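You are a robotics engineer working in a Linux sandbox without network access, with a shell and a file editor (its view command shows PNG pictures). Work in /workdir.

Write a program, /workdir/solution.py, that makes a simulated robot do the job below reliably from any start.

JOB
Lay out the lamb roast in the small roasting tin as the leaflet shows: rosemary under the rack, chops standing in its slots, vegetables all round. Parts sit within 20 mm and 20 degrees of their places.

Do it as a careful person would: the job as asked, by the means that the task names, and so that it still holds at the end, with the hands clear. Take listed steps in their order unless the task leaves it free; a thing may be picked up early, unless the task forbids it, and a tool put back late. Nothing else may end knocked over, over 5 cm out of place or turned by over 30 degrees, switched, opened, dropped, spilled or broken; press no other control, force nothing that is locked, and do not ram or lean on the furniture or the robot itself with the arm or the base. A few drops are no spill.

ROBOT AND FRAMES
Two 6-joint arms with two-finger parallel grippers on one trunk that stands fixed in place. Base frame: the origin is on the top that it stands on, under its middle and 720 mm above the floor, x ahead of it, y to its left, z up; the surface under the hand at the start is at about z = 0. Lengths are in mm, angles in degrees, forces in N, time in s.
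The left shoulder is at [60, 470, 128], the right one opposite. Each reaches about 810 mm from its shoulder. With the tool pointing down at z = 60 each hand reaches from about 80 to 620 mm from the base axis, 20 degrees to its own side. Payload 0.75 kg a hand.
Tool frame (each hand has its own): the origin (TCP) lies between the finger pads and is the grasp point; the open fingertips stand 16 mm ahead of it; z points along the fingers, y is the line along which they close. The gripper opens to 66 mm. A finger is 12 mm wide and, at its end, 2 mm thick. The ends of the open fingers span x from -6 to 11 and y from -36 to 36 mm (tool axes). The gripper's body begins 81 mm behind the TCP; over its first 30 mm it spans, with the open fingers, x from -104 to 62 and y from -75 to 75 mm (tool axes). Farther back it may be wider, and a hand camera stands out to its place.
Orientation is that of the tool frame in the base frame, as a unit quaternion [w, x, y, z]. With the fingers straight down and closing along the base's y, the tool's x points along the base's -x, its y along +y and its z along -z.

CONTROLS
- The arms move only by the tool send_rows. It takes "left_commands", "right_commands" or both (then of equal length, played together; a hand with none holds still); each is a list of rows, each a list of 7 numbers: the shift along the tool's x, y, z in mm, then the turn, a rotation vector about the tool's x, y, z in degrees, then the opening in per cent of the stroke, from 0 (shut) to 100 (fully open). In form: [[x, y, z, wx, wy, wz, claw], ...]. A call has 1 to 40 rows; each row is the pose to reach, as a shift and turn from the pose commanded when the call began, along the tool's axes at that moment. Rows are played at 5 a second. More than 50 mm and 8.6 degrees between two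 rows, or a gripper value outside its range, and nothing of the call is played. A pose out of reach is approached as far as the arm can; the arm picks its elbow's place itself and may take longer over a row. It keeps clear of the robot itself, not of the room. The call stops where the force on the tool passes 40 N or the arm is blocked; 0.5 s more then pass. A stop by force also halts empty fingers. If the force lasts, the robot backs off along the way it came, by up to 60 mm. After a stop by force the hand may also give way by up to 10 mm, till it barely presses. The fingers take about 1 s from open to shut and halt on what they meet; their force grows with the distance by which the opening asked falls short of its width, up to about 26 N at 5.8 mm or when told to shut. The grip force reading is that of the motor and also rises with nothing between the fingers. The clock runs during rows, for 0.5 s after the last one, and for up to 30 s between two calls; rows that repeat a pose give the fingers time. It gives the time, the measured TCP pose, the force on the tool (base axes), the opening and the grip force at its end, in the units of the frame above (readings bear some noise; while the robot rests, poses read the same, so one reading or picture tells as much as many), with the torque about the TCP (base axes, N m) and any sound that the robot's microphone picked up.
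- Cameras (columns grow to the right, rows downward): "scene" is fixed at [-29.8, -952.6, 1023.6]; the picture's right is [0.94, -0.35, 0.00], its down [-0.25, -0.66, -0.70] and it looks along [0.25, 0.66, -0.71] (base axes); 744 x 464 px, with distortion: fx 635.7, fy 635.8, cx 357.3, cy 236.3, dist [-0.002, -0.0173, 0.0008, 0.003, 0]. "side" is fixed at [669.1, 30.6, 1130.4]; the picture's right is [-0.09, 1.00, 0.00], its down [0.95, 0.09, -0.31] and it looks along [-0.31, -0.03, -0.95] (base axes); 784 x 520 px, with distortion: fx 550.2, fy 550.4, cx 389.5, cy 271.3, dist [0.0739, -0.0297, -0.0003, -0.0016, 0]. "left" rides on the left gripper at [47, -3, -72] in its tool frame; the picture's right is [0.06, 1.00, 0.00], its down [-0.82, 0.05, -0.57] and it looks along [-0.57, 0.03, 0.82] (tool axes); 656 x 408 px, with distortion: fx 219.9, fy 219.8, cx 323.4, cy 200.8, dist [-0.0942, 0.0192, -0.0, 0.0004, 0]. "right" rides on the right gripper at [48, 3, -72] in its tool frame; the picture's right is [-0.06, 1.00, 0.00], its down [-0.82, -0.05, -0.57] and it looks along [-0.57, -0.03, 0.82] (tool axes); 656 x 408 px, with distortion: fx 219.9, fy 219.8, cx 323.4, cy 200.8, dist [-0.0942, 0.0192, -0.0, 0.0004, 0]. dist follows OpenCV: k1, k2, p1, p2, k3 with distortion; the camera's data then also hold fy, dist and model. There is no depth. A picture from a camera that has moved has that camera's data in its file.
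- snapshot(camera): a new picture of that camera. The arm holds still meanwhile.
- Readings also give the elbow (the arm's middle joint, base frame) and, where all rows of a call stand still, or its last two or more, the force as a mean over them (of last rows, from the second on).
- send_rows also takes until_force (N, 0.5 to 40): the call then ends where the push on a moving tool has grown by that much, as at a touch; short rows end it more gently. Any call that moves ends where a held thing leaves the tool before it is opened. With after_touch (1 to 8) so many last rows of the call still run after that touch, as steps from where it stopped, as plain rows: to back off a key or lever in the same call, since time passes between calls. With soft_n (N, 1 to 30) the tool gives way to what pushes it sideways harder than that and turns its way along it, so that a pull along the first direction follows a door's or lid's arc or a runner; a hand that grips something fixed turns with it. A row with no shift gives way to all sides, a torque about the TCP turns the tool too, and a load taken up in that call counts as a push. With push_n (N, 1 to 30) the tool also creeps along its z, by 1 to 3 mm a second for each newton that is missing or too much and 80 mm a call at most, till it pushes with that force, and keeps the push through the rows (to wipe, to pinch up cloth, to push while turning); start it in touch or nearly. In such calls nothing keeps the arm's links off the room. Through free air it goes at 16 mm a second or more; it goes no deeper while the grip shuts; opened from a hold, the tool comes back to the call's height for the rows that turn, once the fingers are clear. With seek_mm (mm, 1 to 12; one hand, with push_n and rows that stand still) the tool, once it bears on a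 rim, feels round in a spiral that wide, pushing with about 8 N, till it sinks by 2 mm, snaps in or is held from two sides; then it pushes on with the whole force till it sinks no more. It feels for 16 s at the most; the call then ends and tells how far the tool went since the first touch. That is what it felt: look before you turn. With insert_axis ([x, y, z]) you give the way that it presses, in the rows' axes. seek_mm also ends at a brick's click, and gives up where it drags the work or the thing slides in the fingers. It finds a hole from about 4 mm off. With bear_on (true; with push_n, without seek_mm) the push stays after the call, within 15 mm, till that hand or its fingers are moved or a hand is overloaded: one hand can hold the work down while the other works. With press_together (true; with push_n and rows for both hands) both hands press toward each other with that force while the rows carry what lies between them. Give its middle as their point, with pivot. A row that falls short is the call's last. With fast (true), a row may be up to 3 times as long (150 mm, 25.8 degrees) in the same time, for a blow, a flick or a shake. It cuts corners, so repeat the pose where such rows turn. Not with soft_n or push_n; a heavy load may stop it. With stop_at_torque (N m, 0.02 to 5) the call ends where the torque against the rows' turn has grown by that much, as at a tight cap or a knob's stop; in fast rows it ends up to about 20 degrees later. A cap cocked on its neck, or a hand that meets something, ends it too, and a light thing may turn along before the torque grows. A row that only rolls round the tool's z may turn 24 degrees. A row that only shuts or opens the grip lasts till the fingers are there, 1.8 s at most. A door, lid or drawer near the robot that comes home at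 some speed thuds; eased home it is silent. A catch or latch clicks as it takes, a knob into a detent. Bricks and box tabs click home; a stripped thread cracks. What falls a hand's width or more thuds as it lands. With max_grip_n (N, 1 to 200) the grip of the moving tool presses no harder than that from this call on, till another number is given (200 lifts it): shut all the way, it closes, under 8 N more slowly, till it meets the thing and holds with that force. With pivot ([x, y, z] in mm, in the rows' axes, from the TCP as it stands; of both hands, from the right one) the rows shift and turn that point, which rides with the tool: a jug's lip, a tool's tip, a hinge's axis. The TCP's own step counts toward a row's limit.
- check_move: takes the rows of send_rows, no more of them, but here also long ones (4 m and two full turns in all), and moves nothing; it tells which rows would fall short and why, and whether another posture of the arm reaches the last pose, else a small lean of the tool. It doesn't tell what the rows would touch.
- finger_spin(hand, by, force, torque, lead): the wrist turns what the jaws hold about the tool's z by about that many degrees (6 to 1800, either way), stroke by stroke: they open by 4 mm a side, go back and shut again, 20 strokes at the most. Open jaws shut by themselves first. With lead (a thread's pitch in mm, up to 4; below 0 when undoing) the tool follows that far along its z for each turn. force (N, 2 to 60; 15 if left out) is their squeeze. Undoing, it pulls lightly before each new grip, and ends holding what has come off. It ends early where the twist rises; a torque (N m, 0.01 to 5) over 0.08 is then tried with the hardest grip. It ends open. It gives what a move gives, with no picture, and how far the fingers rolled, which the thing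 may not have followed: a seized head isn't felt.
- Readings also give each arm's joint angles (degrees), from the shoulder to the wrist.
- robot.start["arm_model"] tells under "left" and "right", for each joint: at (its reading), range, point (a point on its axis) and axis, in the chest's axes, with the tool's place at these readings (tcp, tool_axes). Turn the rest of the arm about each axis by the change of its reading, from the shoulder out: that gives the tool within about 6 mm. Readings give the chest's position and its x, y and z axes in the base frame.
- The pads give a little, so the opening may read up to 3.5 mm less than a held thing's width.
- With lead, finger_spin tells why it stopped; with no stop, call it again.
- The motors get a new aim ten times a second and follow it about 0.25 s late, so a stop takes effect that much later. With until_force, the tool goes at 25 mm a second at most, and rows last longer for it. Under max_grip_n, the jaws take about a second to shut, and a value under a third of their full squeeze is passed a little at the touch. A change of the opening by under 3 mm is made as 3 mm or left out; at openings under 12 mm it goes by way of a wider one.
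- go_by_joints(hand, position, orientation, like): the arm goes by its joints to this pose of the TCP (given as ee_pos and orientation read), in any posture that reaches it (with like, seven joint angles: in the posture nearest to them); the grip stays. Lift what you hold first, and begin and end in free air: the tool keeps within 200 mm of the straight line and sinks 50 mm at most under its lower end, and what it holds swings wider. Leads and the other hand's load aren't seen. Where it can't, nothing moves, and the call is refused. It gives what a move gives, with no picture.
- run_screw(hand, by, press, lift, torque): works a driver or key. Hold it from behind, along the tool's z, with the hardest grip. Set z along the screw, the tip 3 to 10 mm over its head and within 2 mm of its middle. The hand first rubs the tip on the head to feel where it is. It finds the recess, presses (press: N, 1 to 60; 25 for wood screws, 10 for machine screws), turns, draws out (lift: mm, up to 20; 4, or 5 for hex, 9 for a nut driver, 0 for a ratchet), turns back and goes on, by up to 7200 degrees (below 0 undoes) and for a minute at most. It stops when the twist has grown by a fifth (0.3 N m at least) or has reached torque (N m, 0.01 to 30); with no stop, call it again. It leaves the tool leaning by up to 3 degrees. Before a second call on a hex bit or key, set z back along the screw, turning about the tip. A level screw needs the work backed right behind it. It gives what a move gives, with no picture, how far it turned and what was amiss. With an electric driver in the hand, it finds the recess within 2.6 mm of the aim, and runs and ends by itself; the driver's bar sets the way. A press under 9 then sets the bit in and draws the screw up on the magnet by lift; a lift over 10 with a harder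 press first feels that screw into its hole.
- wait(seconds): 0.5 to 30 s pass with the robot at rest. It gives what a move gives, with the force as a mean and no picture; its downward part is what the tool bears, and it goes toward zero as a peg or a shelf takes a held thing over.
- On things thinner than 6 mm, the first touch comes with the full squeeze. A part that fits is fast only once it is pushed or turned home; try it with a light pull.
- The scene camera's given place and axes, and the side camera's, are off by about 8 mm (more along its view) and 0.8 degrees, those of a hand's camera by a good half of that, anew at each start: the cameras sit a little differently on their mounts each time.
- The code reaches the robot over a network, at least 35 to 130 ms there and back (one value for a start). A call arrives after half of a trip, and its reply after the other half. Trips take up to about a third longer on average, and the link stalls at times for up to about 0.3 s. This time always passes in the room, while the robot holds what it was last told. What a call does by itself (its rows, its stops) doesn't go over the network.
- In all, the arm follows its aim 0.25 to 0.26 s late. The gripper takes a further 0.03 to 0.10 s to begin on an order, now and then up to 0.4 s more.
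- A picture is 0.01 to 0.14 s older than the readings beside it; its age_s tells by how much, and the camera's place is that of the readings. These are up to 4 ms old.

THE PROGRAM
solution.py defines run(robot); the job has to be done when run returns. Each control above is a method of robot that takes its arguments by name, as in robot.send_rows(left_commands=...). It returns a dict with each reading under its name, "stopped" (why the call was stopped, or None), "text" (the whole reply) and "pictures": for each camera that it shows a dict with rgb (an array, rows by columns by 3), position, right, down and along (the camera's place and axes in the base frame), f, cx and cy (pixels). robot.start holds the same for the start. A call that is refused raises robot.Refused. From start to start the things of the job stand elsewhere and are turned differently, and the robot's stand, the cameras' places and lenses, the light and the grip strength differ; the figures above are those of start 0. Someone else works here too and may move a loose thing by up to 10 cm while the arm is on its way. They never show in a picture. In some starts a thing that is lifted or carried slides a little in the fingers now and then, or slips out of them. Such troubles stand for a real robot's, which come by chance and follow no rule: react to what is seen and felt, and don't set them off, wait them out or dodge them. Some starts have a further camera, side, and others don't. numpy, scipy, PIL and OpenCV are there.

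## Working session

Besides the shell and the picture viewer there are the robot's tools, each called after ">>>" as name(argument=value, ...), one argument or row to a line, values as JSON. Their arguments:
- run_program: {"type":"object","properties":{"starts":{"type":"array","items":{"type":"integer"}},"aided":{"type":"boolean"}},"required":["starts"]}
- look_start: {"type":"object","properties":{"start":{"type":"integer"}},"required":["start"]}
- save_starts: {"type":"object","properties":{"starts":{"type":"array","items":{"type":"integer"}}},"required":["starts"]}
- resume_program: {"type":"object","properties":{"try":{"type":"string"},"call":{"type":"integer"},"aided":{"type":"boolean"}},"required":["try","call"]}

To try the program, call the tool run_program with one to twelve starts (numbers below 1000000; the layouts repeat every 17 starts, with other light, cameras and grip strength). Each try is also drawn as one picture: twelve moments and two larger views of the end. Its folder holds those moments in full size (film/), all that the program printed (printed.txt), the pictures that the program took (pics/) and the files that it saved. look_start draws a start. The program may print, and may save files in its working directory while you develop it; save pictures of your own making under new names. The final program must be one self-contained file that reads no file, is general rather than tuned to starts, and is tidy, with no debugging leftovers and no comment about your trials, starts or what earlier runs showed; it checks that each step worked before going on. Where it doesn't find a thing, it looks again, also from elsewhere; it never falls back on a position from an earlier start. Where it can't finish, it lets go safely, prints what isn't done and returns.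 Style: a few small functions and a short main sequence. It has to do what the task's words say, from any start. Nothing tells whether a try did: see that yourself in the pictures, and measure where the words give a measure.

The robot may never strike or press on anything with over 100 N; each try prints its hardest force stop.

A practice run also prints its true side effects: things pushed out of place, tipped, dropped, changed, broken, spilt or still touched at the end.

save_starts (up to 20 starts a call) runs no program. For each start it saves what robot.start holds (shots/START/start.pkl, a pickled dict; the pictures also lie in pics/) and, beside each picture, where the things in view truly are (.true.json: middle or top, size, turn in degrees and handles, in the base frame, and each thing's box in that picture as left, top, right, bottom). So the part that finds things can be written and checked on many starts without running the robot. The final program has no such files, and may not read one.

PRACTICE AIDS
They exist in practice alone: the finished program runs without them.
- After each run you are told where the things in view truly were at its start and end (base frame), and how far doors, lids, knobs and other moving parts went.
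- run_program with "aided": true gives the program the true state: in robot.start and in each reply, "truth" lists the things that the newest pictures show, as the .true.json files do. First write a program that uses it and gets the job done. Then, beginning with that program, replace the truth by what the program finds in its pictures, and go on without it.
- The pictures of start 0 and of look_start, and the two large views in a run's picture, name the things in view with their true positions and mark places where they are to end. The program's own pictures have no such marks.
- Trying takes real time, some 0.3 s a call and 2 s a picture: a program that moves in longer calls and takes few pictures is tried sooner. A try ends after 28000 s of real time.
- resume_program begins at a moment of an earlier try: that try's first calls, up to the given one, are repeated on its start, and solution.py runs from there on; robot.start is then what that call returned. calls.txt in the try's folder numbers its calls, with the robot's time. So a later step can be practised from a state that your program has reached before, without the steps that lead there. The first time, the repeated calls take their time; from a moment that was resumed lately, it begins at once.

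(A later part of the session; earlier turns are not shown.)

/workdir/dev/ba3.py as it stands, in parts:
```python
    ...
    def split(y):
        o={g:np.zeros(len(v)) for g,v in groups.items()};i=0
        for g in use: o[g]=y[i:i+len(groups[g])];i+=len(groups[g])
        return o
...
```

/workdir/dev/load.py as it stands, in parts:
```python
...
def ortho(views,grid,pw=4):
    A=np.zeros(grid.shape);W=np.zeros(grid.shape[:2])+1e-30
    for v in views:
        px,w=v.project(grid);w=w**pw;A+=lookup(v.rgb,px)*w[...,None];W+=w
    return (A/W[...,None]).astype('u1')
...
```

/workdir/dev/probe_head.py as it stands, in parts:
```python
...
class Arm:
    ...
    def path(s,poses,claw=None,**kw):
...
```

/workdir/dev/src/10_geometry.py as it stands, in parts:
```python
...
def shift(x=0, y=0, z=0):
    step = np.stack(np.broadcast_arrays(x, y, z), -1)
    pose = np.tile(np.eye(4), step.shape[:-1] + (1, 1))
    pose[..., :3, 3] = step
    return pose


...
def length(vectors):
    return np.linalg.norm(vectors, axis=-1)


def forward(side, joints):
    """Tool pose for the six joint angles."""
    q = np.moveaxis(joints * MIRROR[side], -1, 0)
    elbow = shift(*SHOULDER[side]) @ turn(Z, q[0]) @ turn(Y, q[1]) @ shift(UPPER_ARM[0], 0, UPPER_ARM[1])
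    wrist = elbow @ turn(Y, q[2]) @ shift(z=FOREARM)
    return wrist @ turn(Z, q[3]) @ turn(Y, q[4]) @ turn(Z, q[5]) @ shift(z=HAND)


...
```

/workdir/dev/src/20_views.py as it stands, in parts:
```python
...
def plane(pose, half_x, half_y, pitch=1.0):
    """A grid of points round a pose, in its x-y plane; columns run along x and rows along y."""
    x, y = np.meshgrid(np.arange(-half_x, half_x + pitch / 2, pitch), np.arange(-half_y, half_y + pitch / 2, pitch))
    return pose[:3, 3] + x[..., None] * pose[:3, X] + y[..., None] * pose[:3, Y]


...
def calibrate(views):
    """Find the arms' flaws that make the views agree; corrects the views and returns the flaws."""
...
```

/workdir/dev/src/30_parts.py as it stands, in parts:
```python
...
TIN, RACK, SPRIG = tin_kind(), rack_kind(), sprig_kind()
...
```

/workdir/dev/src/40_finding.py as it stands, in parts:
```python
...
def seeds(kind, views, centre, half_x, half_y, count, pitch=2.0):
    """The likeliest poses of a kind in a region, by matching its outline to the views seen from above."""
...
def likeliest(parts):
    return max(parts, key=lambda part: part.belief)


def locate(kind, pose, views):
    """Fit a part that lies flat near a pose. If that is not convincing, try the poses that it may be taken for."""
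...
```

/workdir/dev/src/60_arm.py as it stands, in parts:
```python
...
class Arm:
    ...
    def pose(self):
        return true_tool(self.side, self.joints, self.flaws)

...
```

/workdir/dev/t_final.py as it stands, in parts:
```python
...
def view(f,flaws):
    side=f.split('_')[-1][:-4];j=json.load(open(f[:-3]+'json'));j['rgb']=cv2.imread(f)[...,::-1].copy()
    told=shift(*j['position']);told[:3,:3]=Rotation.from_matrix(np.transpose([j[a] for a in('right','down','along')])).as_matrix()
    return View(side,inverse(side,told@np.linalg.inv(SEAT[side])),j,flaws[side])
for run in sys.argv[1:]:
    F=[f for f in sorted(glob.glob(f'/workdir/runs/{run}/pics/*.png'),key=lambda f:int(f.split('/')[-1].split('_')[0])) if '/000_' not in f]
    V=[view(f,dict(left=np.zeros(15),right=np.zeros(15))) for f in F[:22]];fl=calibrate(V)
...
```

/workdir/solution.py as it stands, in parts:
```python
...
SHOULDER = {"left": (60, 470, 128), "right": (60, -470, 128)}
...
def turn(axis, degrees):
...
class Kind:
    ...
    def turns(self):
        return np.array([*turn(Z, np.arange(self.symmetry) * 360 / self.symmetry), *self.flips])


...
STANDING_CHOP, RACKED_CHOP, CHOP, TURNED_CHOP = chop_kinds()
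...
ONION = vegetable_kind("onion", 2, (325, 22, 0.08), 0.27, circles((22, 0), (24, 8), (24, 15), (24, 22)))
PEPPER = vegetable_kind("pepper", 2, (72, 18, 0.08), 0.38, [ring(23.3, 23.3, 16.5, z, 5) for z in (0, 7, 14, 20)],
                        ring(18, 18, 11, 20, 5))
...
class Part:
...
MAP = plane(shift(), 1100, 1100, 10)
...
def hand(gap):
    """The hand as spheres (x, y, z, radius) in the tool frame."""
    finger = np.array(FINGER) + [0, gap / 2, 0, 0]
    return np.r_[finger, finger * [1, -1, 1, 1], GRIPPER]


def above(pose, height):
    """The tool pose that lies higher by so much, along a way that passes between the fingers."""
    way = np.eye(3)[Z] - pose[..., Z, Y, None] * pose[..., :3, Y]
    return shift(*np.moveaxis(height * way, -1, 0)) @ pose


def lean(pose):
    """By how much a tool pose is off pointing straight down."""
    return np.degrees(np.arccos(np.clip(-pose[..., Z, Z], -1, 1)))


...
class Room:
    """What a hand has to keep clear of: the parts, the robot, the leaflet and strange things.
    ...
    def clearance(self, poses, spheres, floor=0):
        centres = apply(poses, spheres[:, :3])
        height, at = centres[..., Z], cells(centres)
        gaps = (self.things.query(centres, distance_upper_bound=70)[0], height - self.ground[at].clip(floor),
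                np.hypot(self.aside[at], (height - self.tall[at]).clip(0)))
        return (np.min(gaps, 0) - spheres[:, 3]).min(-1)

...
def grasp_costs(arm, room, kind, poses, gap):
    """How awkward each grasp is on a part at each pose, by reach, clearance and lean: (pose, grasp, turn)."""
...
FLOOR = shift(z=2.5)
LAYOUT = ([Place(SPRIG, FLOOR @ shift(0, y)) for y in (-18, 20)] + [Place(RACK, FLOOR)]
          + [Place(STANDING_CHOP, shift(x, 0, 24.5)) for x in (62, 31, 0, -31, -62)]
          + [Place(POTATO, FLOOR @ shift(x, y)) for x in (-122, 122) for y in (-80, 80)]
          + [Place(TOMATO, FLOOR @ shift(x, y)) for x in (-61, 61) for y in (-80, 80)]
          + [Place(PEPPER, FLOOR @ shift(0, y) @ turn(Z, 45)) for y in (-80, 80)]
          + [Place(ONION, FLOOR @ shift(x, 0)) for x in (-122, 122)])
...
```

View /workdir/view/ends026.png

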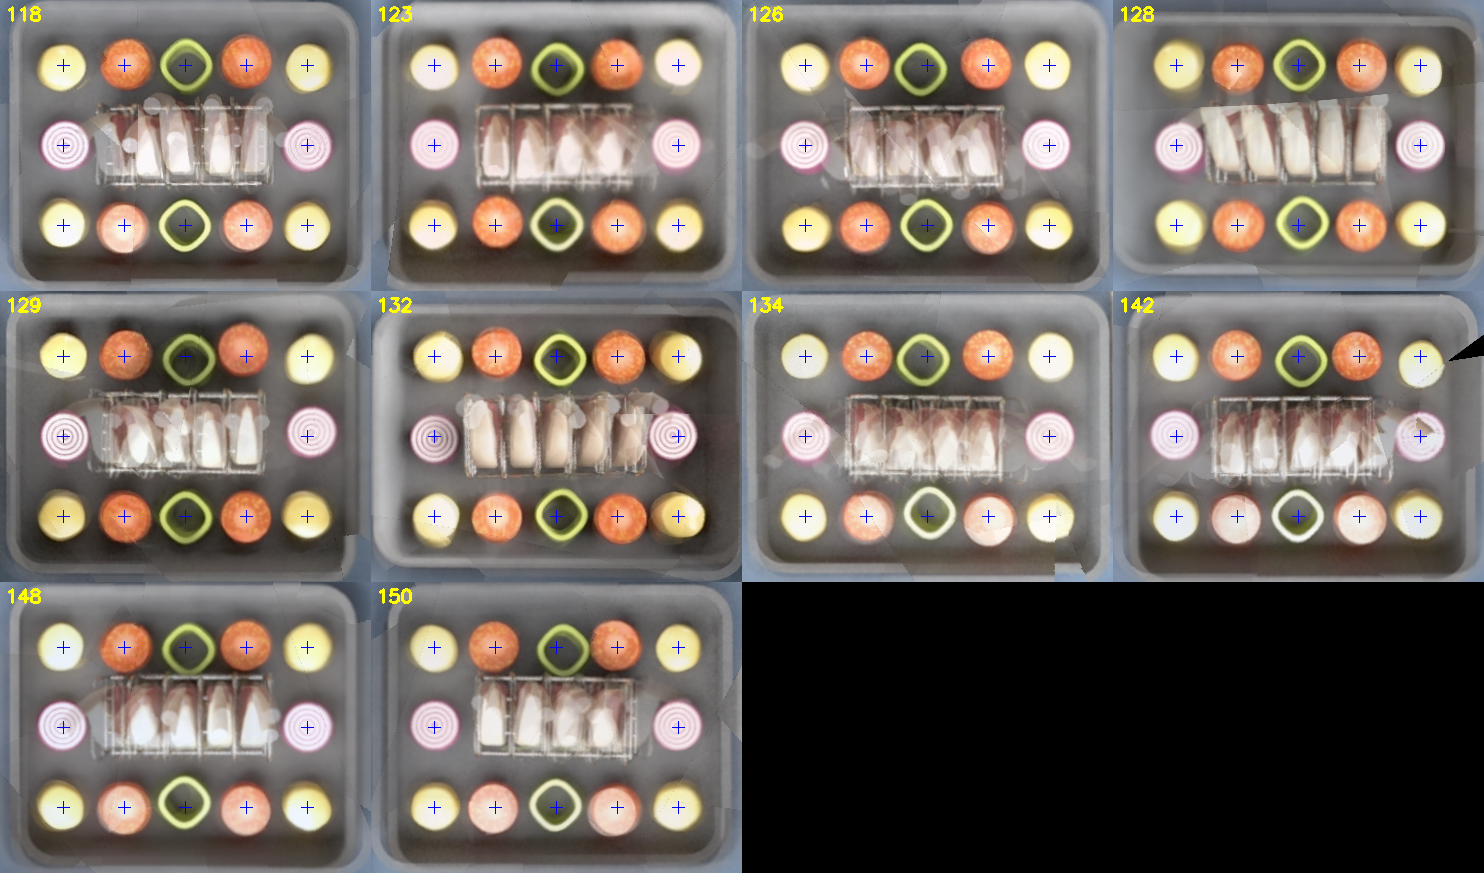

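View /workdir/runs/026_start148/film.png

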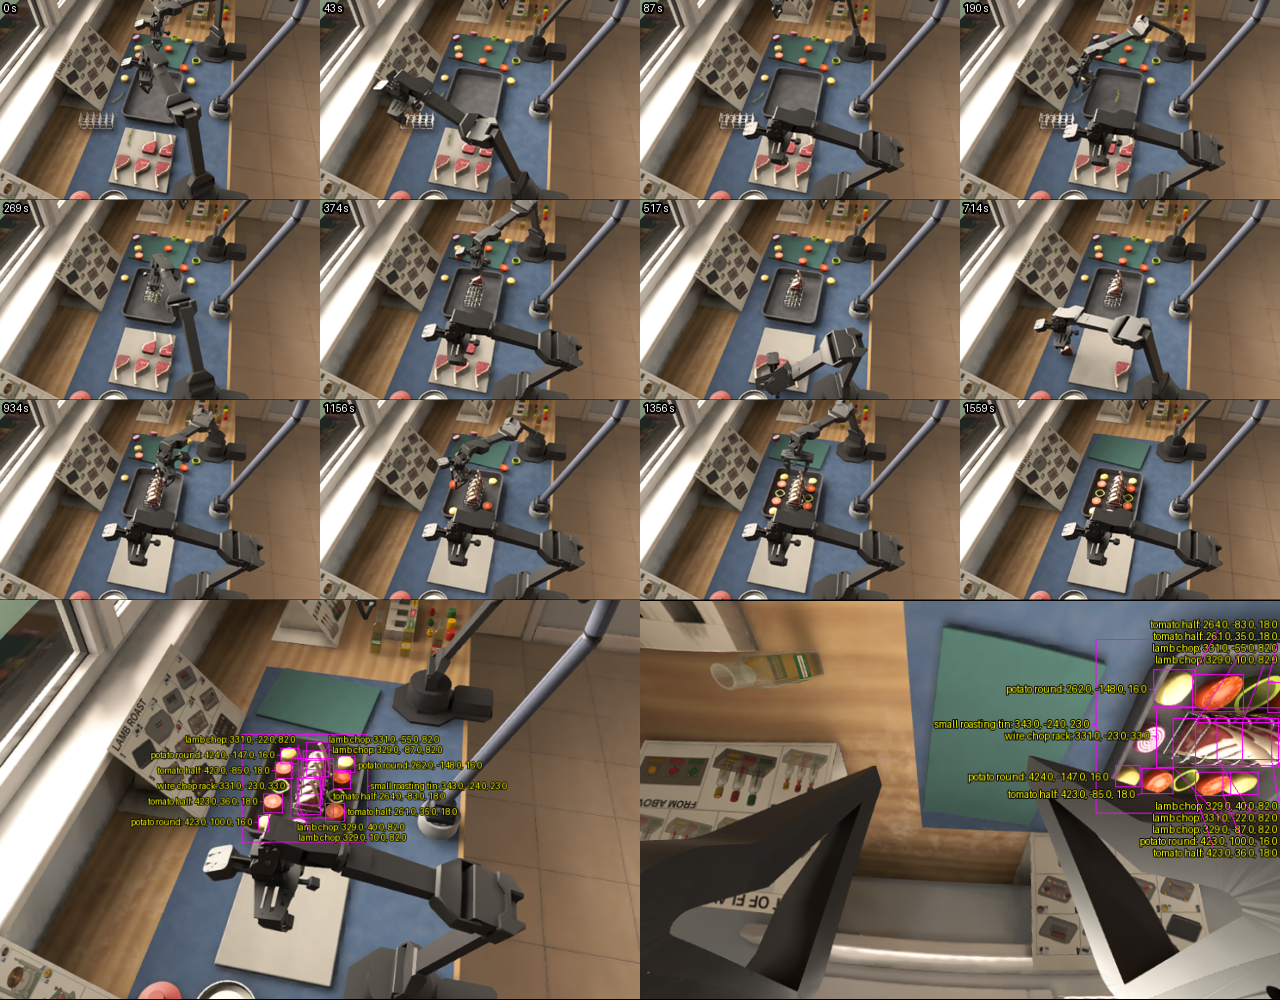

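```bash
cd /workdir/dev; cat > t_rack.py <<'E'
# rack and sprigs through an unaided run, from its pictures
import sys;run=sys.argv[1];sys.argv=sys.argv[:1]
exec(open('t_final.py').read())
F=[f for f in sorted(glob.glob(f'/workdir/runs/{run}/pics/*.png'),key=lambda f:int(f.split('/')[-1].split('_')[0])) if '/000_' not in f]
V=[view(f,dict(left=np.zeros(15),right=np.zeros(15))) for f in F[:22]];fl=calibrate(V)
tin=likeliest(locate(TIN,p,V) for p in seeds(TIN,V,(345,-70),345,760,3));T=[]
for f in F[22:]:
    v=view(f,fl);c=np.linalg.inv(tin.pose)@forward(v.side,v.joints)[:,3] if hasattr(v,'joints') else None
    if length(c[:2])<150 and len(T)<18:
        im=ortho([v],plane(tin.pose@shift(z=12 if len(T)<3 else 22),120,90,.8),1);im=np.ascontiguousarray((255*(im/255)**.7).astype('u1')[::-1,:,::-1])
        h,w=im.shape[:2]
        for y in(-15,15): cv2.drawMarker(im,(w//2,int(h/2+y/.8)),(255,0,0),0,10)
        cv2.rectangle(im,(int(w/2-77.5/.8),int(h/2-38/.8)),(int(w/2+77.5/.8),int(h/2+38/.8)),(0,0,255))
        cv2.putText(im,f.split('/')[-1][:-4],(3,14),0,.5,(0,255,255),1);T.append(im)
T+=[T[0]*0]*(-len(T)%5)
cv2.imwrite(f'/workdir/view/rack_{run}.png',np.vstack([np.hstack(T[k:k+5]) for k in range(0,len(T),5)]))
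E
python t_rack.py 026_start148
```

```text
Traceback (most recent call last):
  File "/workdir/dev/t_rack.py", line 5, in <module>
    V=[view(f,dict(left=np.zeros(15),right=np.zeros(15))) for f in F[:22]];fl=calibrate(V)
                                                                              ~~~~~~~~~^^^
  File "/workdir/dev/src/20_views.py", line 125, in calibrate
    pairs, rays = match_features(views)
                  ~~~~~~~~~~~~~~^^^^^^^
  File "/workdir/dev/src/20_views.py", line 111, in match_features
    rays = np.concatenate(rays)
ValueError: need at least one array to concatenate
```

View /workdir/view/rack_026_start148.png

```text
The path /workdir/view/rack_026_start148.png does not exist. Please provide a valid path.
```

```bash
cd /workdir/dev; sed -i 's/^import sys;run=sys.argv\[1\]/import sys;RUN_=sys.argv[1]/; s/^exec(open(.t_final.py.).read())/&;run=RUN_/' t_rack.py; python t_rack.py 026_start148 && echo done
```

```text
done
```

View /workdir/view/rack_026_start148.png

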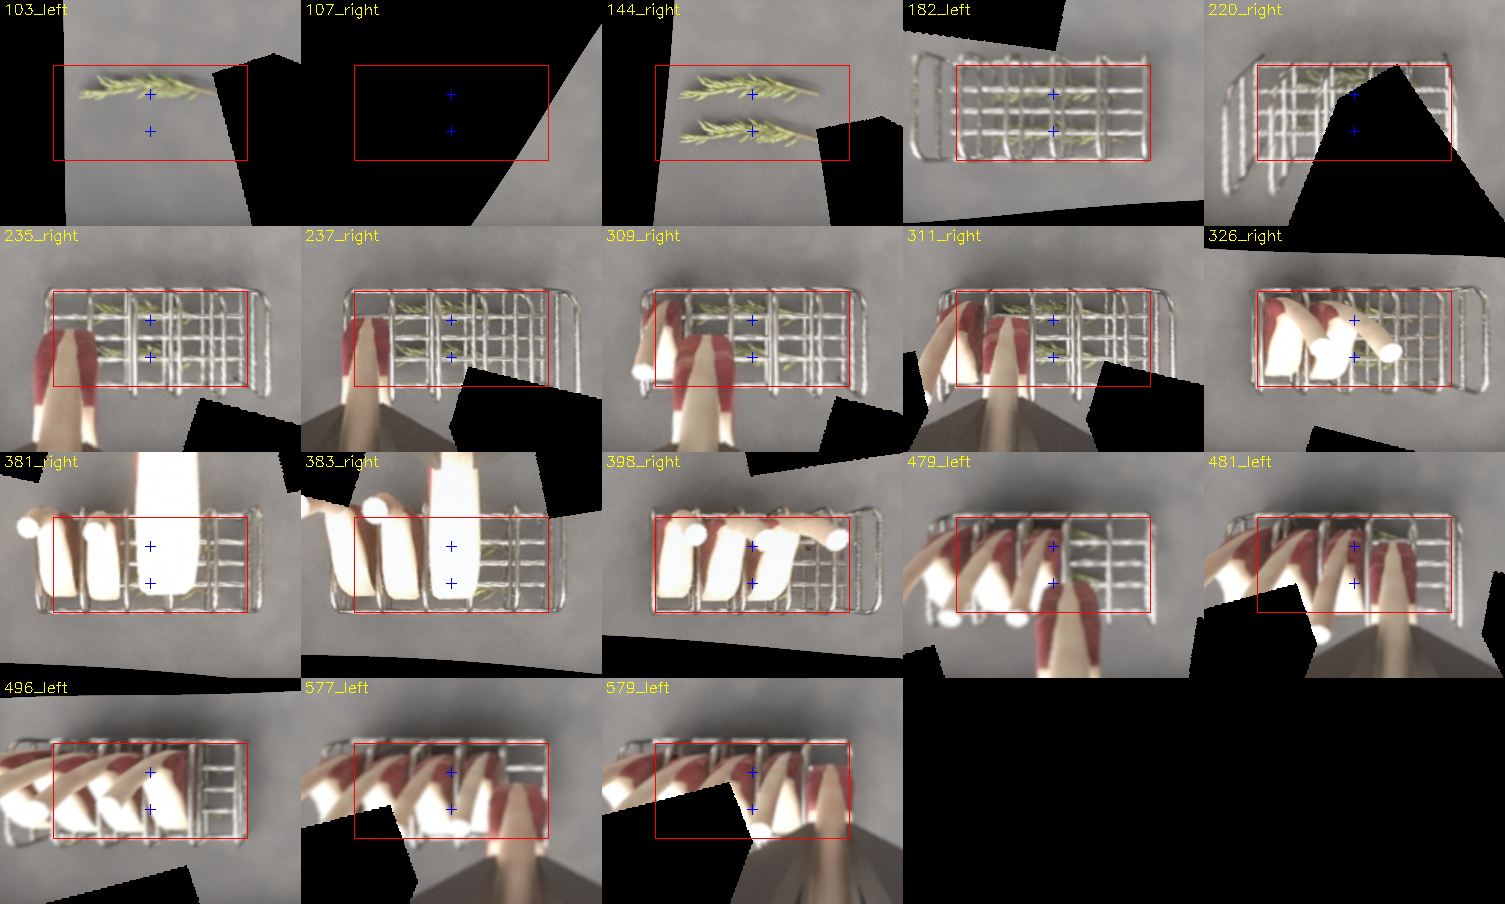

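```bash
cd /workdir/dev; sed -e 's/for f in F\[22:\]:/for f in [f for f in F if int(f.split("\/")[-1].split("_")[0])>570]:/; s/len(T)<18/len(T)<25/; s/12 if len(T)<3 else 22/22/; s/,120,90,.8)/,120,110,.8)/; s/length(c\[:2\])<150/length(c[:2])<230/' t_rack.py > t_rack2.py; python t_rack2.py 026_start148 && echo done
```

```text
done
```

View /workdir/view/rack_026_start148.png

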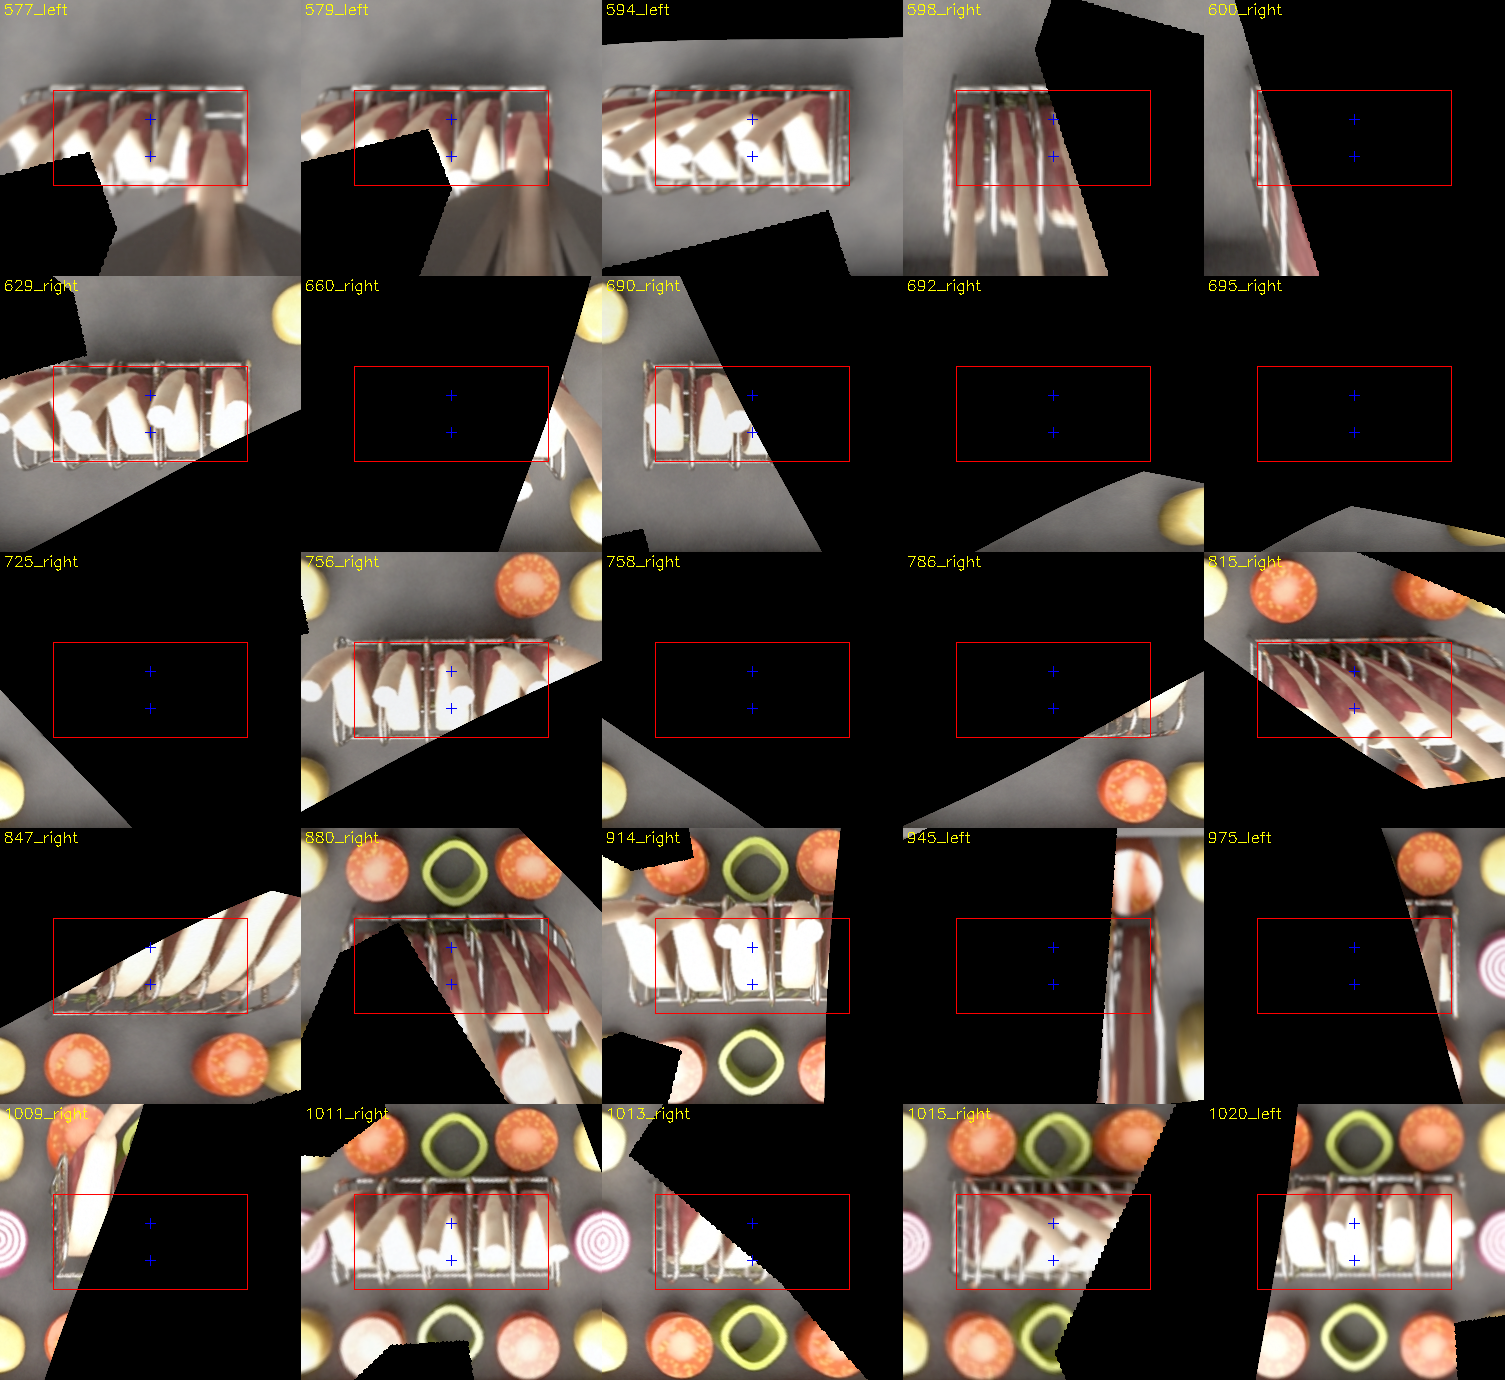

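```bash
cd /workdir; sed -n '/^# -* planning/,/^class Arm/p' solution.py | head -230; grep -n "^# ---" solution.py
```

```text
# ---------------------------------------------------------------- planning

DETOUR = 4                                  # the cost of setting a part down on its way
HOPELESS = 500                              # a cost at which a move is not tried
LOOKOUT, HOVER = 120, 65                    # heights over a grasp from which the hand camera looks
RAISE = np.array([0, -1, 0, 0, 0, 0])       # joint change that swings a whole arm up
FINGER = [(x, outer - radius, z, radius) for z, outer, radius, xs in (
    (15, 2, 1, (0, 7)), (8, 5.5, 2.5, (-2, 8)), (0, 9, 4.5, (-4, 7)), (-10, 13.5, 6, (-7, 8)),
    (-25, 20, 8, (-10, 10)), (-48, 27, 10, (-17, 0, 17)), (-65, 25, 10, (-12, 12))) for x in xs]
GRIPPER = ([(x, y, -88, 17) for x in (-10, 6) for y in range(-60, 61, 20)] + [(53, 0, -83, 17), (-50, 0, -122, 30)]
           + [(-88, y, -122, 33) for y in (-8, 8)] + [(0, 0, z, 48) for z in (-140, -175, -210)])
BASE = [(np.sqrt(131 ** 2 - (z - 20) ** 2), z) for z in range(5, 135, 10)] + [(70, z) for z in range(140, 200, 15)]
MAST = [(60, 20), (55, 45)] + [(50, z) for z in range(60, 400, 20)]
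ROBOT_BODY = np.concatenate([ring(radius, radius, radius, z, 10)[:, 0] + [x, y, 0]
                             for x, y, profile in ((60, 470, BASE), (60, -470, BASE), (0, 0, MAST))
                             for radius, z in profile])


def hand(gap):
    """The hand as spheres (x, y, z, radius) in the tool frame."""
    finger = np.array(FINGER) + [0, gap / 2, 0, 0]
    return np.r_[finger, finger * [1, -1, 1, 1], GRIPPER]


def above(pose, height):
    """The tool pose that lies higher by so much, along a way that passes between the fingers."""
    way = np.eye(3)[Z] - pose[..., Z, Y, None] * pose[..., :3, Y]
    return shift(*np.moveaxis(height * way, -1, 0)) @ pose


def lean(pose):
    """By how much a tool pose is off pointing straight down."""
    return np.degrees(np.arccos(np.clip(-pose[..., Z, Z], -1, 1)))


def extent(mask):
    """How far inside a map's mask each cell lies."""
    return 10 * ndimage.distance_transform_edt(mask)


class Room:
    """What a hand has to keep clear of: the parts, the robot, the leaflet and strange things.

    Ground that is neither bare nor among the parts counts as a strange thing, the taller the wider it is.
    """

    def __init__(self, parts, bare, visited, shunned):
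        self.bare, self.shunned = bare, shunned
        self.things = cKDTree(np.concatenate([part.points for part in parts] + [ROBOT_BODY]))
        outline = cv2.convexHull(np.transpose(cells(visited)[::-1]).astype(np.int32))
        strange = ~bare & (extent(cv2.fillConvexPoly(np.ones(bare.shape, np.uint8), outline, 0)) > 30)
        self.aside, self.tall = (extent(~strange) - 5).clip(0), (extent(strange) - 30).clip(60, 200)
        leaflet = (MAP[..., X] - LEAFLET[X, 3]) * LEAFLET[Z, X] / LEAFLET[X, X] * (np.abs(MAP[..., Y] + 70) < 370)
        self.ground = (leaflet - 20).clip(-20, 200)

    def clearance(self, poses, spheres, floor=0):
        centres = apply(poses, spheres[:, :3])
        height, at = centres[..., Z], cells(centres)
        gaps = (self.things.query(centres, distance_upper_bound=70)[0], height - self.ground[at].clip(floor),
                np.hypot(self.aside[at], (height - self.tall[at]).clip(0)))
        return (np.min(gaps, 0) - spheres[:, 3]).min(-1)

    def free_spots(self, kind):
        """Poses on bare ground between the arms at which a part can be set down on its way."""
        margin = extent(self.bare)
        spots = MAP[(np.abs(MAP[..., Y]) < 380) & (MAP[..., X] < 560) & (length(MAP) > 110) & (margin > 20)]
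        spots = spots[np.random.randint(len(spots), size=6000)]
        poses = shift(*spots.T) @ turn(Z, np.random.uniform(0, 360, len(spots))) @ kind.rest
        points = apply(poses, kind.body[::4])
        leeway = np.minimum(self.things.query(points, distance_upper_bound=20)[0], margin[cells(points)] - 6)
        leeway = leeway.min(1).clip(max=14)
        count = np.clip((leeway == 14).sum(), 40, 200 if kind.symmetry < 4 else 60)
        return poses[np.argsort(-leeway, kind="stable")[:count]]


def grasp_costs(arm, room, kind, poses, gap):
    """How awkward each grasp is on a part at each pose, by reach, clearance and lean: (pose, grasp, turn)."""
    tools = poses[:, None, None] @ kind.turns @ kind.grasps[:, None]
    joints = np.stack([arm.joints_for(above(tools, height)) for height in (0, kind.hover)])
    slack = np.minimum(joints - LOWEST, HIGHEST - joints).min((0, -1))
    usable = (slack > -1) & (lean(tools) < 63) & (np.abs(tools[..., Z, Y]) < 0.8)
    floors = np.broadcast_to(apply(poses, kind.body)[..., Z].min(1)[:, None, None], usable.shape)[usable, None]
    clear = np.min([room.clearance(above(tools[usable], height), hand(gap), floors - 5) for height in (0, 20)], 0)
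    costs = np.full(usable.shape, np.inf)
    costs[usable] = (np.exp((3 - slack[usable]) / 2) + np.exp((20 - joints[0, usable, ELBOW]) / 8)
                     + np.exp((2 - clear) / 1.5) + (lean(tools[usable]) / 40) ** 2)
    for failed in room.shunned:
        costs += 6 * (np.abs((tools - failed) * [30, 30, 30, 1]).max((-1, -2)) < 8)
    return costs


@dataclass
class Move:
    arm: object
    part: Part
    take: np.ndarray        # the tool's pose in the frame of the part as it lies
    target: np.ndarray      # where the part is to be set down
    put: np.ndarray         # the tool's pose in that frame
    cost: float


def plan_move(arms, room, part, goal):
    """The best way to bring a part to its goal, or else to a spot from which it can be brought there.

    A leg is some targets and the cost of all that follows a grasp, by arm, target, grasp and turn.
    """
    def costs(kind, poses, gap):
        return np.array([grasp_costs(arm, room, kind, poses, gap) for arm in arms])

    def leg_before(next_leg, resting):
        spots = room.free_spots(resting)
        onward = costs(resting, spots, resting.opening).min(-1) + next_leg[1].min((1, 3))[:, None]
        doubtful = sum(length((spots - failed)[:, :2, 3]) < 100 for failed in room.shunned)
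        return spots, costs(kind, spots, kind.release) + (DETOUR + onward.min((0, 2)) + 2 * doubtful)[:, None, None]

    def move_for(targets, put):
        total = take.min(-1) + put.min(-1)
        arm, target, grasp = np.unravel_index(total.argmin(), total.shape)
        ends = [kind.turns[table[grasp].argmin()] @ kind.grasps[grasp] for table in (take[arm, 0], put[arm, target])]
        return Move(arms[arm], part, ends[0], targets[target], ends[1], total.min())

    kind, upright = part.kind, part.kind.upright or part.kind
    take = costs(kind, part.pose[None], kind.opening)
    leeway = np.array([(0, 0), (5, 0), (-5, 0), (0, 5), (0, -5)][:5 if kind.convex else 1])
    goals = goal @ shift(*leeway.T)
    leg = goals, costs(upright, goals, upright.release) + length(leeway)[:, None, None] / 10
    moves = [] if kind.upright else [move_for(*leg)]
    for detours, resting in enumerate(dict.fromkeys([upright, kind]), 1):
        if all(move.cost > (2 * detours - 1) * DETOUR for move in moves):
            leg = leg_before(leg, resting)
            moves.append(move_for(*leg))
    return min(moves, key=lambda move: move.cost)


def plan_vantage(arm, room, part, grasp):
    """Joint angles from which the camera looks down on a part, from the side and turned much as for a grasp."""
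    axis = np.cross(grasp[:3, Z], [0, 0, -1])
    for share, side in itertools.product((1, 0.7, 0.4, 0), (90, -90, 50, -50, 0)):
        righting = nudge(np.r_[0, 0, 0, share * lean(grasp) * axis / (length(axis) + 1e-9)])
        vantage = shift(*part.middle) @ righting @ shift(*-grasp[:3, 3]) @ grasp @ shift(-27, side, -165)
        joints = arm.joints_for(vantage)
        within = np.all((joints > LOWEST) & (joints < HIGHEST)) and joints[ELBOW] > 30
        if within and room.clearance(vantage, hand(STROKE)) > 20:
            return joints
    return lifted(arm, grasp, LOOKOUT)


def lifted(arm, pose, height):
    """Joint angles that hold the tool so much above a pose: straight up as far as the arm reaches, then swung up."""
    rises = np.linspace(0, height, 9)
    joints = arm.joints_for(above(pose, rises[:, None]))
    within = np.all((joints > LOWEST + 2) & (joints < HIGHEST - 2), -1) & (joints[:, ELBOW] > 17 + rises / 8)
    reached = max(0, np.cumprod(within).sum() - 1)
    radius = length((pose[:3, 3] - SHOULDER[arm.side])[:2])
    return np.clip(joints[reached] + RAISE * np.degrees((height - rises[reached]) / max(radius, 250)), LOWEST, HIGHEST)


def plan_route(arm, room, end, spheres):
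    """Joint angles to pass on the way to an end: the hand rises no more than it needs to clear everything."""
    def cost(route):
        path = np.concatenate([np.linspace(a, b, count) for a, b, count in zip(route, route[1:], (5, 30, 5))])
        clear = room.clearance(true_tool(arm.side, path, arm.flaws), spheres)
        return np.exp((25 - clear) / 6).mean() + np.abs(np.diff(route, axis=0)).max(1).sum() / 300

    ups = [[lifted(arm, true_tool(arm.side, joints, arm.flaws), height) for height in (0, 40, 80, 130, 200)]
           + [np.clip(joints + 30 * RAISE, LOWEST, HIGHEST)] for joints in (arm.joints, end)]
    return min(([arm.joints, first, second, end] for first, second in itertools.product(*ups)), key=cost)[1:]


# ---------------------------------------------------------------- the arms

STROKE = 66
EMPTY = 3                       # fingers that shut closer than this hold nothing
TOUCH = 7                       # more upward force than the joints' friction accounts for
LAG = np.array([0, 1.1, 0.7, 0, 0, 0])      # by how much friction holds the joints back as the hand rises
PARK = np.array([0, -25, 100, 0, 105, 0])


class Setback(Exception):
    """A step did not go as planned: what went wrong, and at which pose of the hand or a part."""


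class Arm:
18:# ---------------------------------------------------------------- poses and kinematics
88:# ---------------------------------------------------------------- pictures and calibration
235:# ---------------------------------------------------------------- the parts' shapes
425:# ---------------------------------------------------------------- finding the parts
680:# ---------------------------------------------------------------- planning
849:# ---------------------------------------------------------------- the arms
940:# ---------------------------------------------------------------- keeping track of the table
1142:# ---------------------------------------------------------------- moving the parts
```

```bash
cd /workdir; sed -n 310,400p solution.py; sed -n 878,916p runs/026_start148/calls.txt | tr '\n' ';'
```

```text
def rack_kind():
    arch = [(-38, 22), (-38, 50), (-32, 56), (32, 56), (38, 50), (38, 22)]
    dividers = [at_x(x, wire, 6) for x in np.linspace(-77.5, 77.5, 6)
                for wire in (arch, [(-38, 39), (38, 39)], [(-38, 20), (38, 20)])]
    wires = np.concatenate(dividers + [line([(-77.5, y, 22), (77.5, y, 22)], 6) for y in (-38, -17, 0, 17, 38)])
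    return Kind("rack", 1, wires, wires[:, 0], colouring(wires[::3, 0]),
                hue=None, share=0.5, least=0.18, level=21, symmetry=2, play=1.5, sure=1.45, leeway=7,
                lookalikes=[shift(x, y) for x, y in ((31, 0), (-31, 0), (15, 0), (-15, 0), (0, 19), (0, -19))],
                grasps=grasps_at(shift(z=48), 0, [90], range(-45, 46, 5)), opening=50, width=40, release=44, force=20)


def chop_kinds():
    """A chop standing free, in the rack, and lying on either face: they look different and are taken differently."""
    meat = [(-15, 62), (-18, 68), (-24, 53), (-28, 33), (-27, 5), (-23, 0), (22, 0), (27, 2), (28, 9), (23, 11),
            (20, 27), (13, 37), (-2, 48), (-11, 58)]
    red = [(-20, 50), (-22, 6), (18, 6), (13, 26), (-12, 45), (-8, 15), (5, 18)]
    fat = [(29, 9), (28, 23), (21, 36), (7, 48), (-3, 58), (-13, 69)]
    bone = np.array([(-19, 68), (-16, 83), (-11, 98), (-6, 108), (-3, 115)])
    edgewise = [at_x(0, bone + offset) for offset in ((-4.3, 1.3), (4.3, -1.3))]
    flatwise = [at_x(x, bone) for x in (-4.6, 4.6)]
    top = np.concatenate(flatwise + edgewise + [ring(5, 5, 5, 116, 1.5) + [[0, -3, 0], [0, 0, 0]]])
    body = np.concatenate([at_x(x, meat[1:8] + fat) for x in (-11, -4, 4, 11)] + edgewise + flatwise)[:, 0]
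    handle = shift(0, -11, 98)

    def both_faces(outline):
        return np.concatenate([line([(side * min(10.7, 15.5 - z / 8), y, z) for y, z in outline]) for side in (-1, 1)])

    def lying(up):
        return Kind("chop", 5, np.concatenate([at_x(11 * up, meat), at_x(11 * up, fat)] + edgewise), body,
                    colouring(at_x(11 * up, red, 8)[:, 0]),
                    hue=(355, 14, 0.08), share=0.6, least=0.36, level=22, symmetry=1,
                    upright=standing, rest=shift(58 * up, 0, 11) @ turn(Y, -90 * up),
                    lookalikes=[shift(z=20) @ turn(Y, 22 * up) @ shift(z=-20), turn(Z, 22), turn(Z, -22)],
                    grasps=grasps_at(handle @ turn(X, -20), 7, (0, 180), range(-130, 131, 10)),
                    opening=34, width=14, release=30, force=20)

    edges = np.r_[top, both_faces(fat), both_faces(fat), both_faces(meat[1:9]), line([(-9, 29, 18), (9, 29, 18)], 2)]
    standing = Kind("chop", 5, edges, body, colouring(edges[:, 0]),
                    hue=None, share=0.1, least=0.3, level=45, symmetry=1, play=8, hover=65,
                    grasps=grasps_at(handle, 2, (90, 270), range(-50, 51, 10)),
                    opening=40, width=14, release=18, force=20)
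    racked = replace(standing, edges=np.r_[top, both_faces(fat[2:]), both_faces(fat[2:])], least=0.22)
    return standing, racked, lying(-1), lying(1)


def sprig_kind():
    stalk = line([(-55, 4, 4), (-35, -1, 4), (-5, -6, 4), (25, -2, 4), (52, 6, 4)])
    stem, leafy = stalk[:4], stalk[5:]
    needles = [np.stack([leafy[:, 0] + [0, 5 * side, 1], leafy[:, 1] @ turn(Z, -15 * side)[:3, :3]], 1)
               for side in (-1, 1)]
    green, body, round_it = (np.concatenate([leafy[:, 0] + [0, y, z] for y in (-width, width)])
                             for width, z in ((3.5, 1), (8, 4), (16, 0)))
    plain = np.concatenate([round_it] + [stem[:2, 0], [(60, 8, 4), (63, 9, 4)]] * 4)
    over, back = shift(0, -6, 9) @ turn(X, 180), shift(17, -6) @ turn(Z, 180)
    grasps = np.concatenate([grasps_at(shift(x, 0, 1), 16, (0, 180), range(-50, 51, 5)) for x in (0, -20, 22)])
    return Kind("sprig", 2, np.concatenate([stem] * 3 + needles), np.r_[stalk[:, 0] * [1, 1, 0], body],
                colouring(green, plain), hue=(80, 30, 0.08), share=1, least=0.1, level=5, symmetry=1, hover=25,
                lookalikes=[over, back, back @ over], flips=[over],
                grasps=grasps, opening=44, width=26, release=30, force=4)


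def vegetable_kind(name, count, hue, share, rings, inner=None):
    """A round piece from its rings, bottom to top; or a hollow, squarish one with an inner rim."""
    body, top = np.concatenate(rings)[:, 0], rings[-1]
    height = top[0, 0, Z]
    tilts = [shift(z=height / 2) @ turn(Z, way) @ turn(Y, 40) @ turn(Z, -way) @ shift(z=-height / 2)
             for way in range(0, 360, 72)]
    if inner is None:
        edges, coloured, symmetry, ways = top, body[::3] * [.92, .92, 1], 24, [0]
    else:
        edges, coloured, symmetry, ways = np.r_[top, inner], top[:, 0] * [.88, .88, 1], 4, [0, 45]
    return Kind(name, count, edges, body, colouring(coloured),
                hue=hue, share=share, least=0.48, level=height, symmetry=symmetry, convex=True, lookalikes=tilts,
                grasps=grasps_at(shift(z=height / 2 + 2), 7, ways, range(-45, 46, 5)), opening=64, width=55, release=57)


def circles(*profile):
    return [ring(radius, radius, radius, z, 6) for radius, z in profile]


TIN, RACK, SPRIG = tin_kind(), rack_kind(), sprig_kind()
STANDING_CHOP, RACKED_CHOP, CHOP, TURNED_CHOP = chop_kinds()
POTATO = vegetable_kind("potato", 4, (55, 20, 0.06), 0.12, circles((20, 0), (22.3, 5), (23, 12), (22.3, 19), (20, 24)))
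TOMATO = vegetable_kind("tomato", 4, (16, 15, 0.28), 0.2, circles((12, 0), (18, 4), (22, 10), (23.5, 18), (24, 28)))
ONION = vegetable_kind("onion", 2, (325, 22, 0.08), 0.27, circles((22, 0), (24, 8), (24, 15), (24, 22)))
PEPPER = vegetable_kind("pepper", 2, (72, 18, 0.08), 0.38, [ring(23.3, 23.3, 16.5, z, 5) for z in (0, 7, 14, 20)],
                        ring(18, 18, 11, 20, 5))
FAMILIES = [TIN], [CHOP, TURNED_CHOP], [PEPPER, ONION, TOMATO, POTATO], [SPRIG], [RACK]


@dataclass(eq=False)
878 1401.7 s send_rows;879 1402.7 s send_rows;880 1403.7 s send_rows;881 1404.7 s send_rows;882 1405.7 s send_rows;883 1406.7 s send_rows;884 1408.9 s send_rows;885 1420.2 s send_rows;886 1423.9 s send_rows;887 1424.0 s snapshot;888 1426.4 s send_rows;889 1426.5 s snapshot;890 1427.6 s send_rows;891 1428.6 s send_rows;892 1429.8 s send_rows;893 1430.9 s send_rows;894 1431.9 s send_rows;895 1432.9 s send_rows;896 1433.9 s send_rows;897 1434.9 s send_rows;898 1435.9 s send_rows;899 1438.1 s send_rows;900 1440.1 s send_rows;901 1444.7 s send_rows;902 1446.5 s send_rows;903 1447.5 s send_rows;904 1448.5 s send_rows;905 1449.5 s send_rows;906 1450.5 s send_rows;907 1451.5 s send_rows;908 1452.5 s send_rows;909 1453.5 s send_rows;910 1454.5 s send_rows;911 1455.7 s send_rows;912 1456.7 s send_rows;913 1457.7 s send_rows;914 1458.7 s send_rows;915 1459.7 s send_rows;916 1461.9 s send_rows;
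```

```bash
cd /workdir/dev; cat > t_pep.py <<'E'
import sys;sys.path.insert(0,'/workdir')
from solution import *
import inspect
class A(Arm):
    def __init__(s,side): s.side=side;s.flaws=np.zeros(15)
for name,(x,y,yaw) in dict(l12=(343,-24,-90),l14=(329,55,-90),l6=(340,60,-90),l15=(340,-90,-90),l0=(254,62,180),l8=(383,-82,-3)).items():
    tin=Part(TIN,shift(x,y,0)@turn(Z,yaw));rack=tin.pose@FLOOR
    parts=[tin]+[Part(RACKED_CHOP if p.kind is STANDING_CHOP else p.kind,(rack if p.kind is STANDING_CHOP else tin.pose)@p.pose) for p in LAYOUT if p.kind not in(PEPPER,ONION)]
    room=Room(parts,np.ones(MAP.shape[:2],bool),np.concatenate([p.points for p in parts]),[])
    for pl in [p for p in LAYOUT if p.kind is PEPPER]:
        for side in SHOULDER:
            goals=tin.pose@pl.pose@shift(*np.array([(0,0),(5,0),(-5,0),(0,5),(0,-5)]).T)
            c=grasp_costs(A(side),room,PEPPER,goals,57)+np.array([0,.5,.5,.5,.5])[:,None,None]
            i,g,t=np.unravel_index(c.argmin(),c.shape);tool=goals[i]@PEPPER.turns[t]@PEPPER.grasps[g];L=np.linalg.inv(tin.pose)@tool
            print(name,int(pl.pose[1,3]),side,'cost %.1f'%c.min(),'off',i,'lean %.0f'%lean(tool),'close',L[:3,1].round(1),'z',L[:3,2].round(1),'clear',[round(float(room.clearance(above(tool,h),hand(57),-3))) for h in(0,10,20,35,50,65,90)])
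E
python t_pep.py
```

```text
l12 -80 left cost 1.2 off 3 lean 10 close [0.7 0.7 0. ] z [-0.1  0.1 -1. ] clear [3, 5, 6, 10, 13, 18, 26]
l12 -80 right cost 1.2 off 3 lean 10 close [0.7 0.7 0. ] z [-0.1  0.1 -1. ] clear [3, 5, 6, 10, 13, 18, 26]
l12 80 left cost 6.0 off 1 lean 10 close [-0.7  0.7  0. ] z [ 0.1  0.1 -1. ] clear [0, 3, 8, 9, 15, 25, 30]
l12 80 right cost 0.6 off 0 lean 0 close [-0.7  0.7  0. ] z [ 0.  0. -1.] clear [3, 4, 8, 13, 18, 25, 33]
l14 -80 left cost 1.2 off 3 lean 10 close [0.7 0.7 0. ] z [-0.1  0.1 -1. ] clear [3, 5, 6, 10, 13, 18, 26]
l14 -80 right cost 1.2 off 3 lean 10 close [0.7 0.7 0. ] z [-0.1  0.1 -1. ] clear [3, 5, 6, 10, 13, 18, 26]
l14 80 left cost 0.6 off 0 lean 0 close [-0.7 -0.7  0. ] z [-0.  0. -1.] clear [3, 4, 8, 13, 18, 25, 33]
l14 80 right cost 7.8 off 0 lean 20 close [0. 1. 0.] z [-0.3  0.  -0.9] clear [-1, -1, 0, 3, 8, 18, 26]
l6 -80 left cost 1.2 off 3 lean 10 close [0.7 0.7 0. ] z [-0.1  0.1 -1. ] clear [3, 5, 6, 10, 13, 18, 26]
l6 -80 right cost 1.2 off 3 lean 10 close [0.7 0.7 0. ] z [-0.1  0.1 -1. ] clear [3, 5, 6, 10, 13, 18, 26]
l6 80 left cost 0.6 off 0 lean 0 close [-0.7 -0.7  0. ] z [-0.  0. -1.] clear [3, 4, 8, 13, 18, 25, 33]
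l6 80 right cost 7.9 off 0 lean 20 close [0. 1. 0.] z [-0.3  0.  -0.9] clear [-1, -1, 0, 3, 8, 18, 26]
l15 -80 left cost 1.2 off 1 lean 10 close [ 0.7 -0.7  0. ] z [ 0.1  0.1 -1. ] clear [3, 5, 6, 10, 13, 18, 26]
l15 -80 right cost 1.2 off 1 lean 10 close [ 0.7 -0.7  0. ] z [ 0.1  0.1 -1. ] clear [3, 5, 6, 10, 13, 18, 26]
l15 80 left cost 24.5 off 0 lean 25 close [0. 1. 0.] z [ 0.4 -0.  -0.9] clear [-2, -2, 0, 3, 8, 17, 26]
l15 80 right cost 0.6 off 0 lean 0 close [-0.7  0.7  0. ] z [ 0.  0. -1.] clear [3, 4, 8, 13, 18, 25, 33]
l0 -80 left cost 1.2 off 1 lean 10 close [ 0.7 -0.7  0. ] z [ 0.1  0.1 -1. ] clear [3, 5, 6, 10, 13, 18, 26]
l0 -80 right cost 11777.7 off 4 lean 20 close [ 0.7 -0.7  0. ] z [-0.2 -0.2 -0.9] clear [-12, -9, -11, -8, -3, 3, 13]
l0 80 left cost 0.6 off 0 lean 0 close [-0.7  0.7  0. ] z [ 0.  0. -1.] clear [3, 4, 8, 13, 18, 25, 33]
l0 80 right cost 0.6 off 0 lean 0 close [-0.7 -0.7  0. ] z [-0.  0. -1.] clear [3, 4, 8, 13, 18, 25, 33]
l8 -80 left cost 1535348.5 off 3 lean 45 close [-1.  0.  0.] z [-0.  -0.7 -0.7] clear [-13, -17, -19, -17, -15, -15, 2]
l8 -80 right cost 1.2 off 3 lean 10 close [0.7 0.7 0. ] z [-0.1  0.1 -1. ] clear [3, 5, 6, 10, 13, 18, 26]
l8 80 left cost 0.6 off 0 lean 0 close [-0.7  0.7  0. ] z [ 0.  0. -1.] clear [3, 4, 8, 13, 18, 25, 33]
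l8 80 right cost 0.6 off 0 lean 0 close [-0.7 -0.7  0. ] z [-0.  0. -1.] clear [3, 4, 8, 13, 18, 25, 33]
```

```bash
cd /workdir/dev; cat > t_seq.py <<'E'
import sys,glob,cv2,numpy as np
rows=[]
for run in sys.argv[1:]:
    F=sorted(glob.glob(f'/workdir/runs/{run}/pics/*.png'),key=lambda f:int(f.split('/')[-1].split('_')[0]))
    F=[f for f in F if '/000_' not in f];N=[int(f.split('/')[-1].split('_')[0]) for f in F]
    # a look round: six pictures within a few calls, after the survey
    k=next(i for i in range(23,len(N)-5) if N[i+5]-N[i]<22)
    print(run,N[22:k+14],'look round from',N[k])
    T=[]
    for f in F[k-3:k+5]:
        im=cv2.resize(cv2.imread(f),(380,236));cv2.putText(im,run[-3:]+' '+f.split('/')[-1][:-4],(3,16),0,.55,(0,255,255),2);T.append(im)
    rows+=[np.hstack(T[:4]),np.hstack(T[4:])]
cv2.imwrite('/workdir/view/seq.png',np.vstack(rows))
E
python t_seq.py 026_start126 026_start132
```

```text
026_start126 [64, 66, 103, 107, 109, 143, 147, 149, 183, 186, 188, 190, 193, 196, 198, 201, 205, 207, 239, 242, 244, 273] look round from 183
026_start132 [64, 66, 105, 107, 110, 148, 150, 153, 155, 158, 160, 162, 166, 168, 171, 173, 205, 208, 210] look round from 148
```

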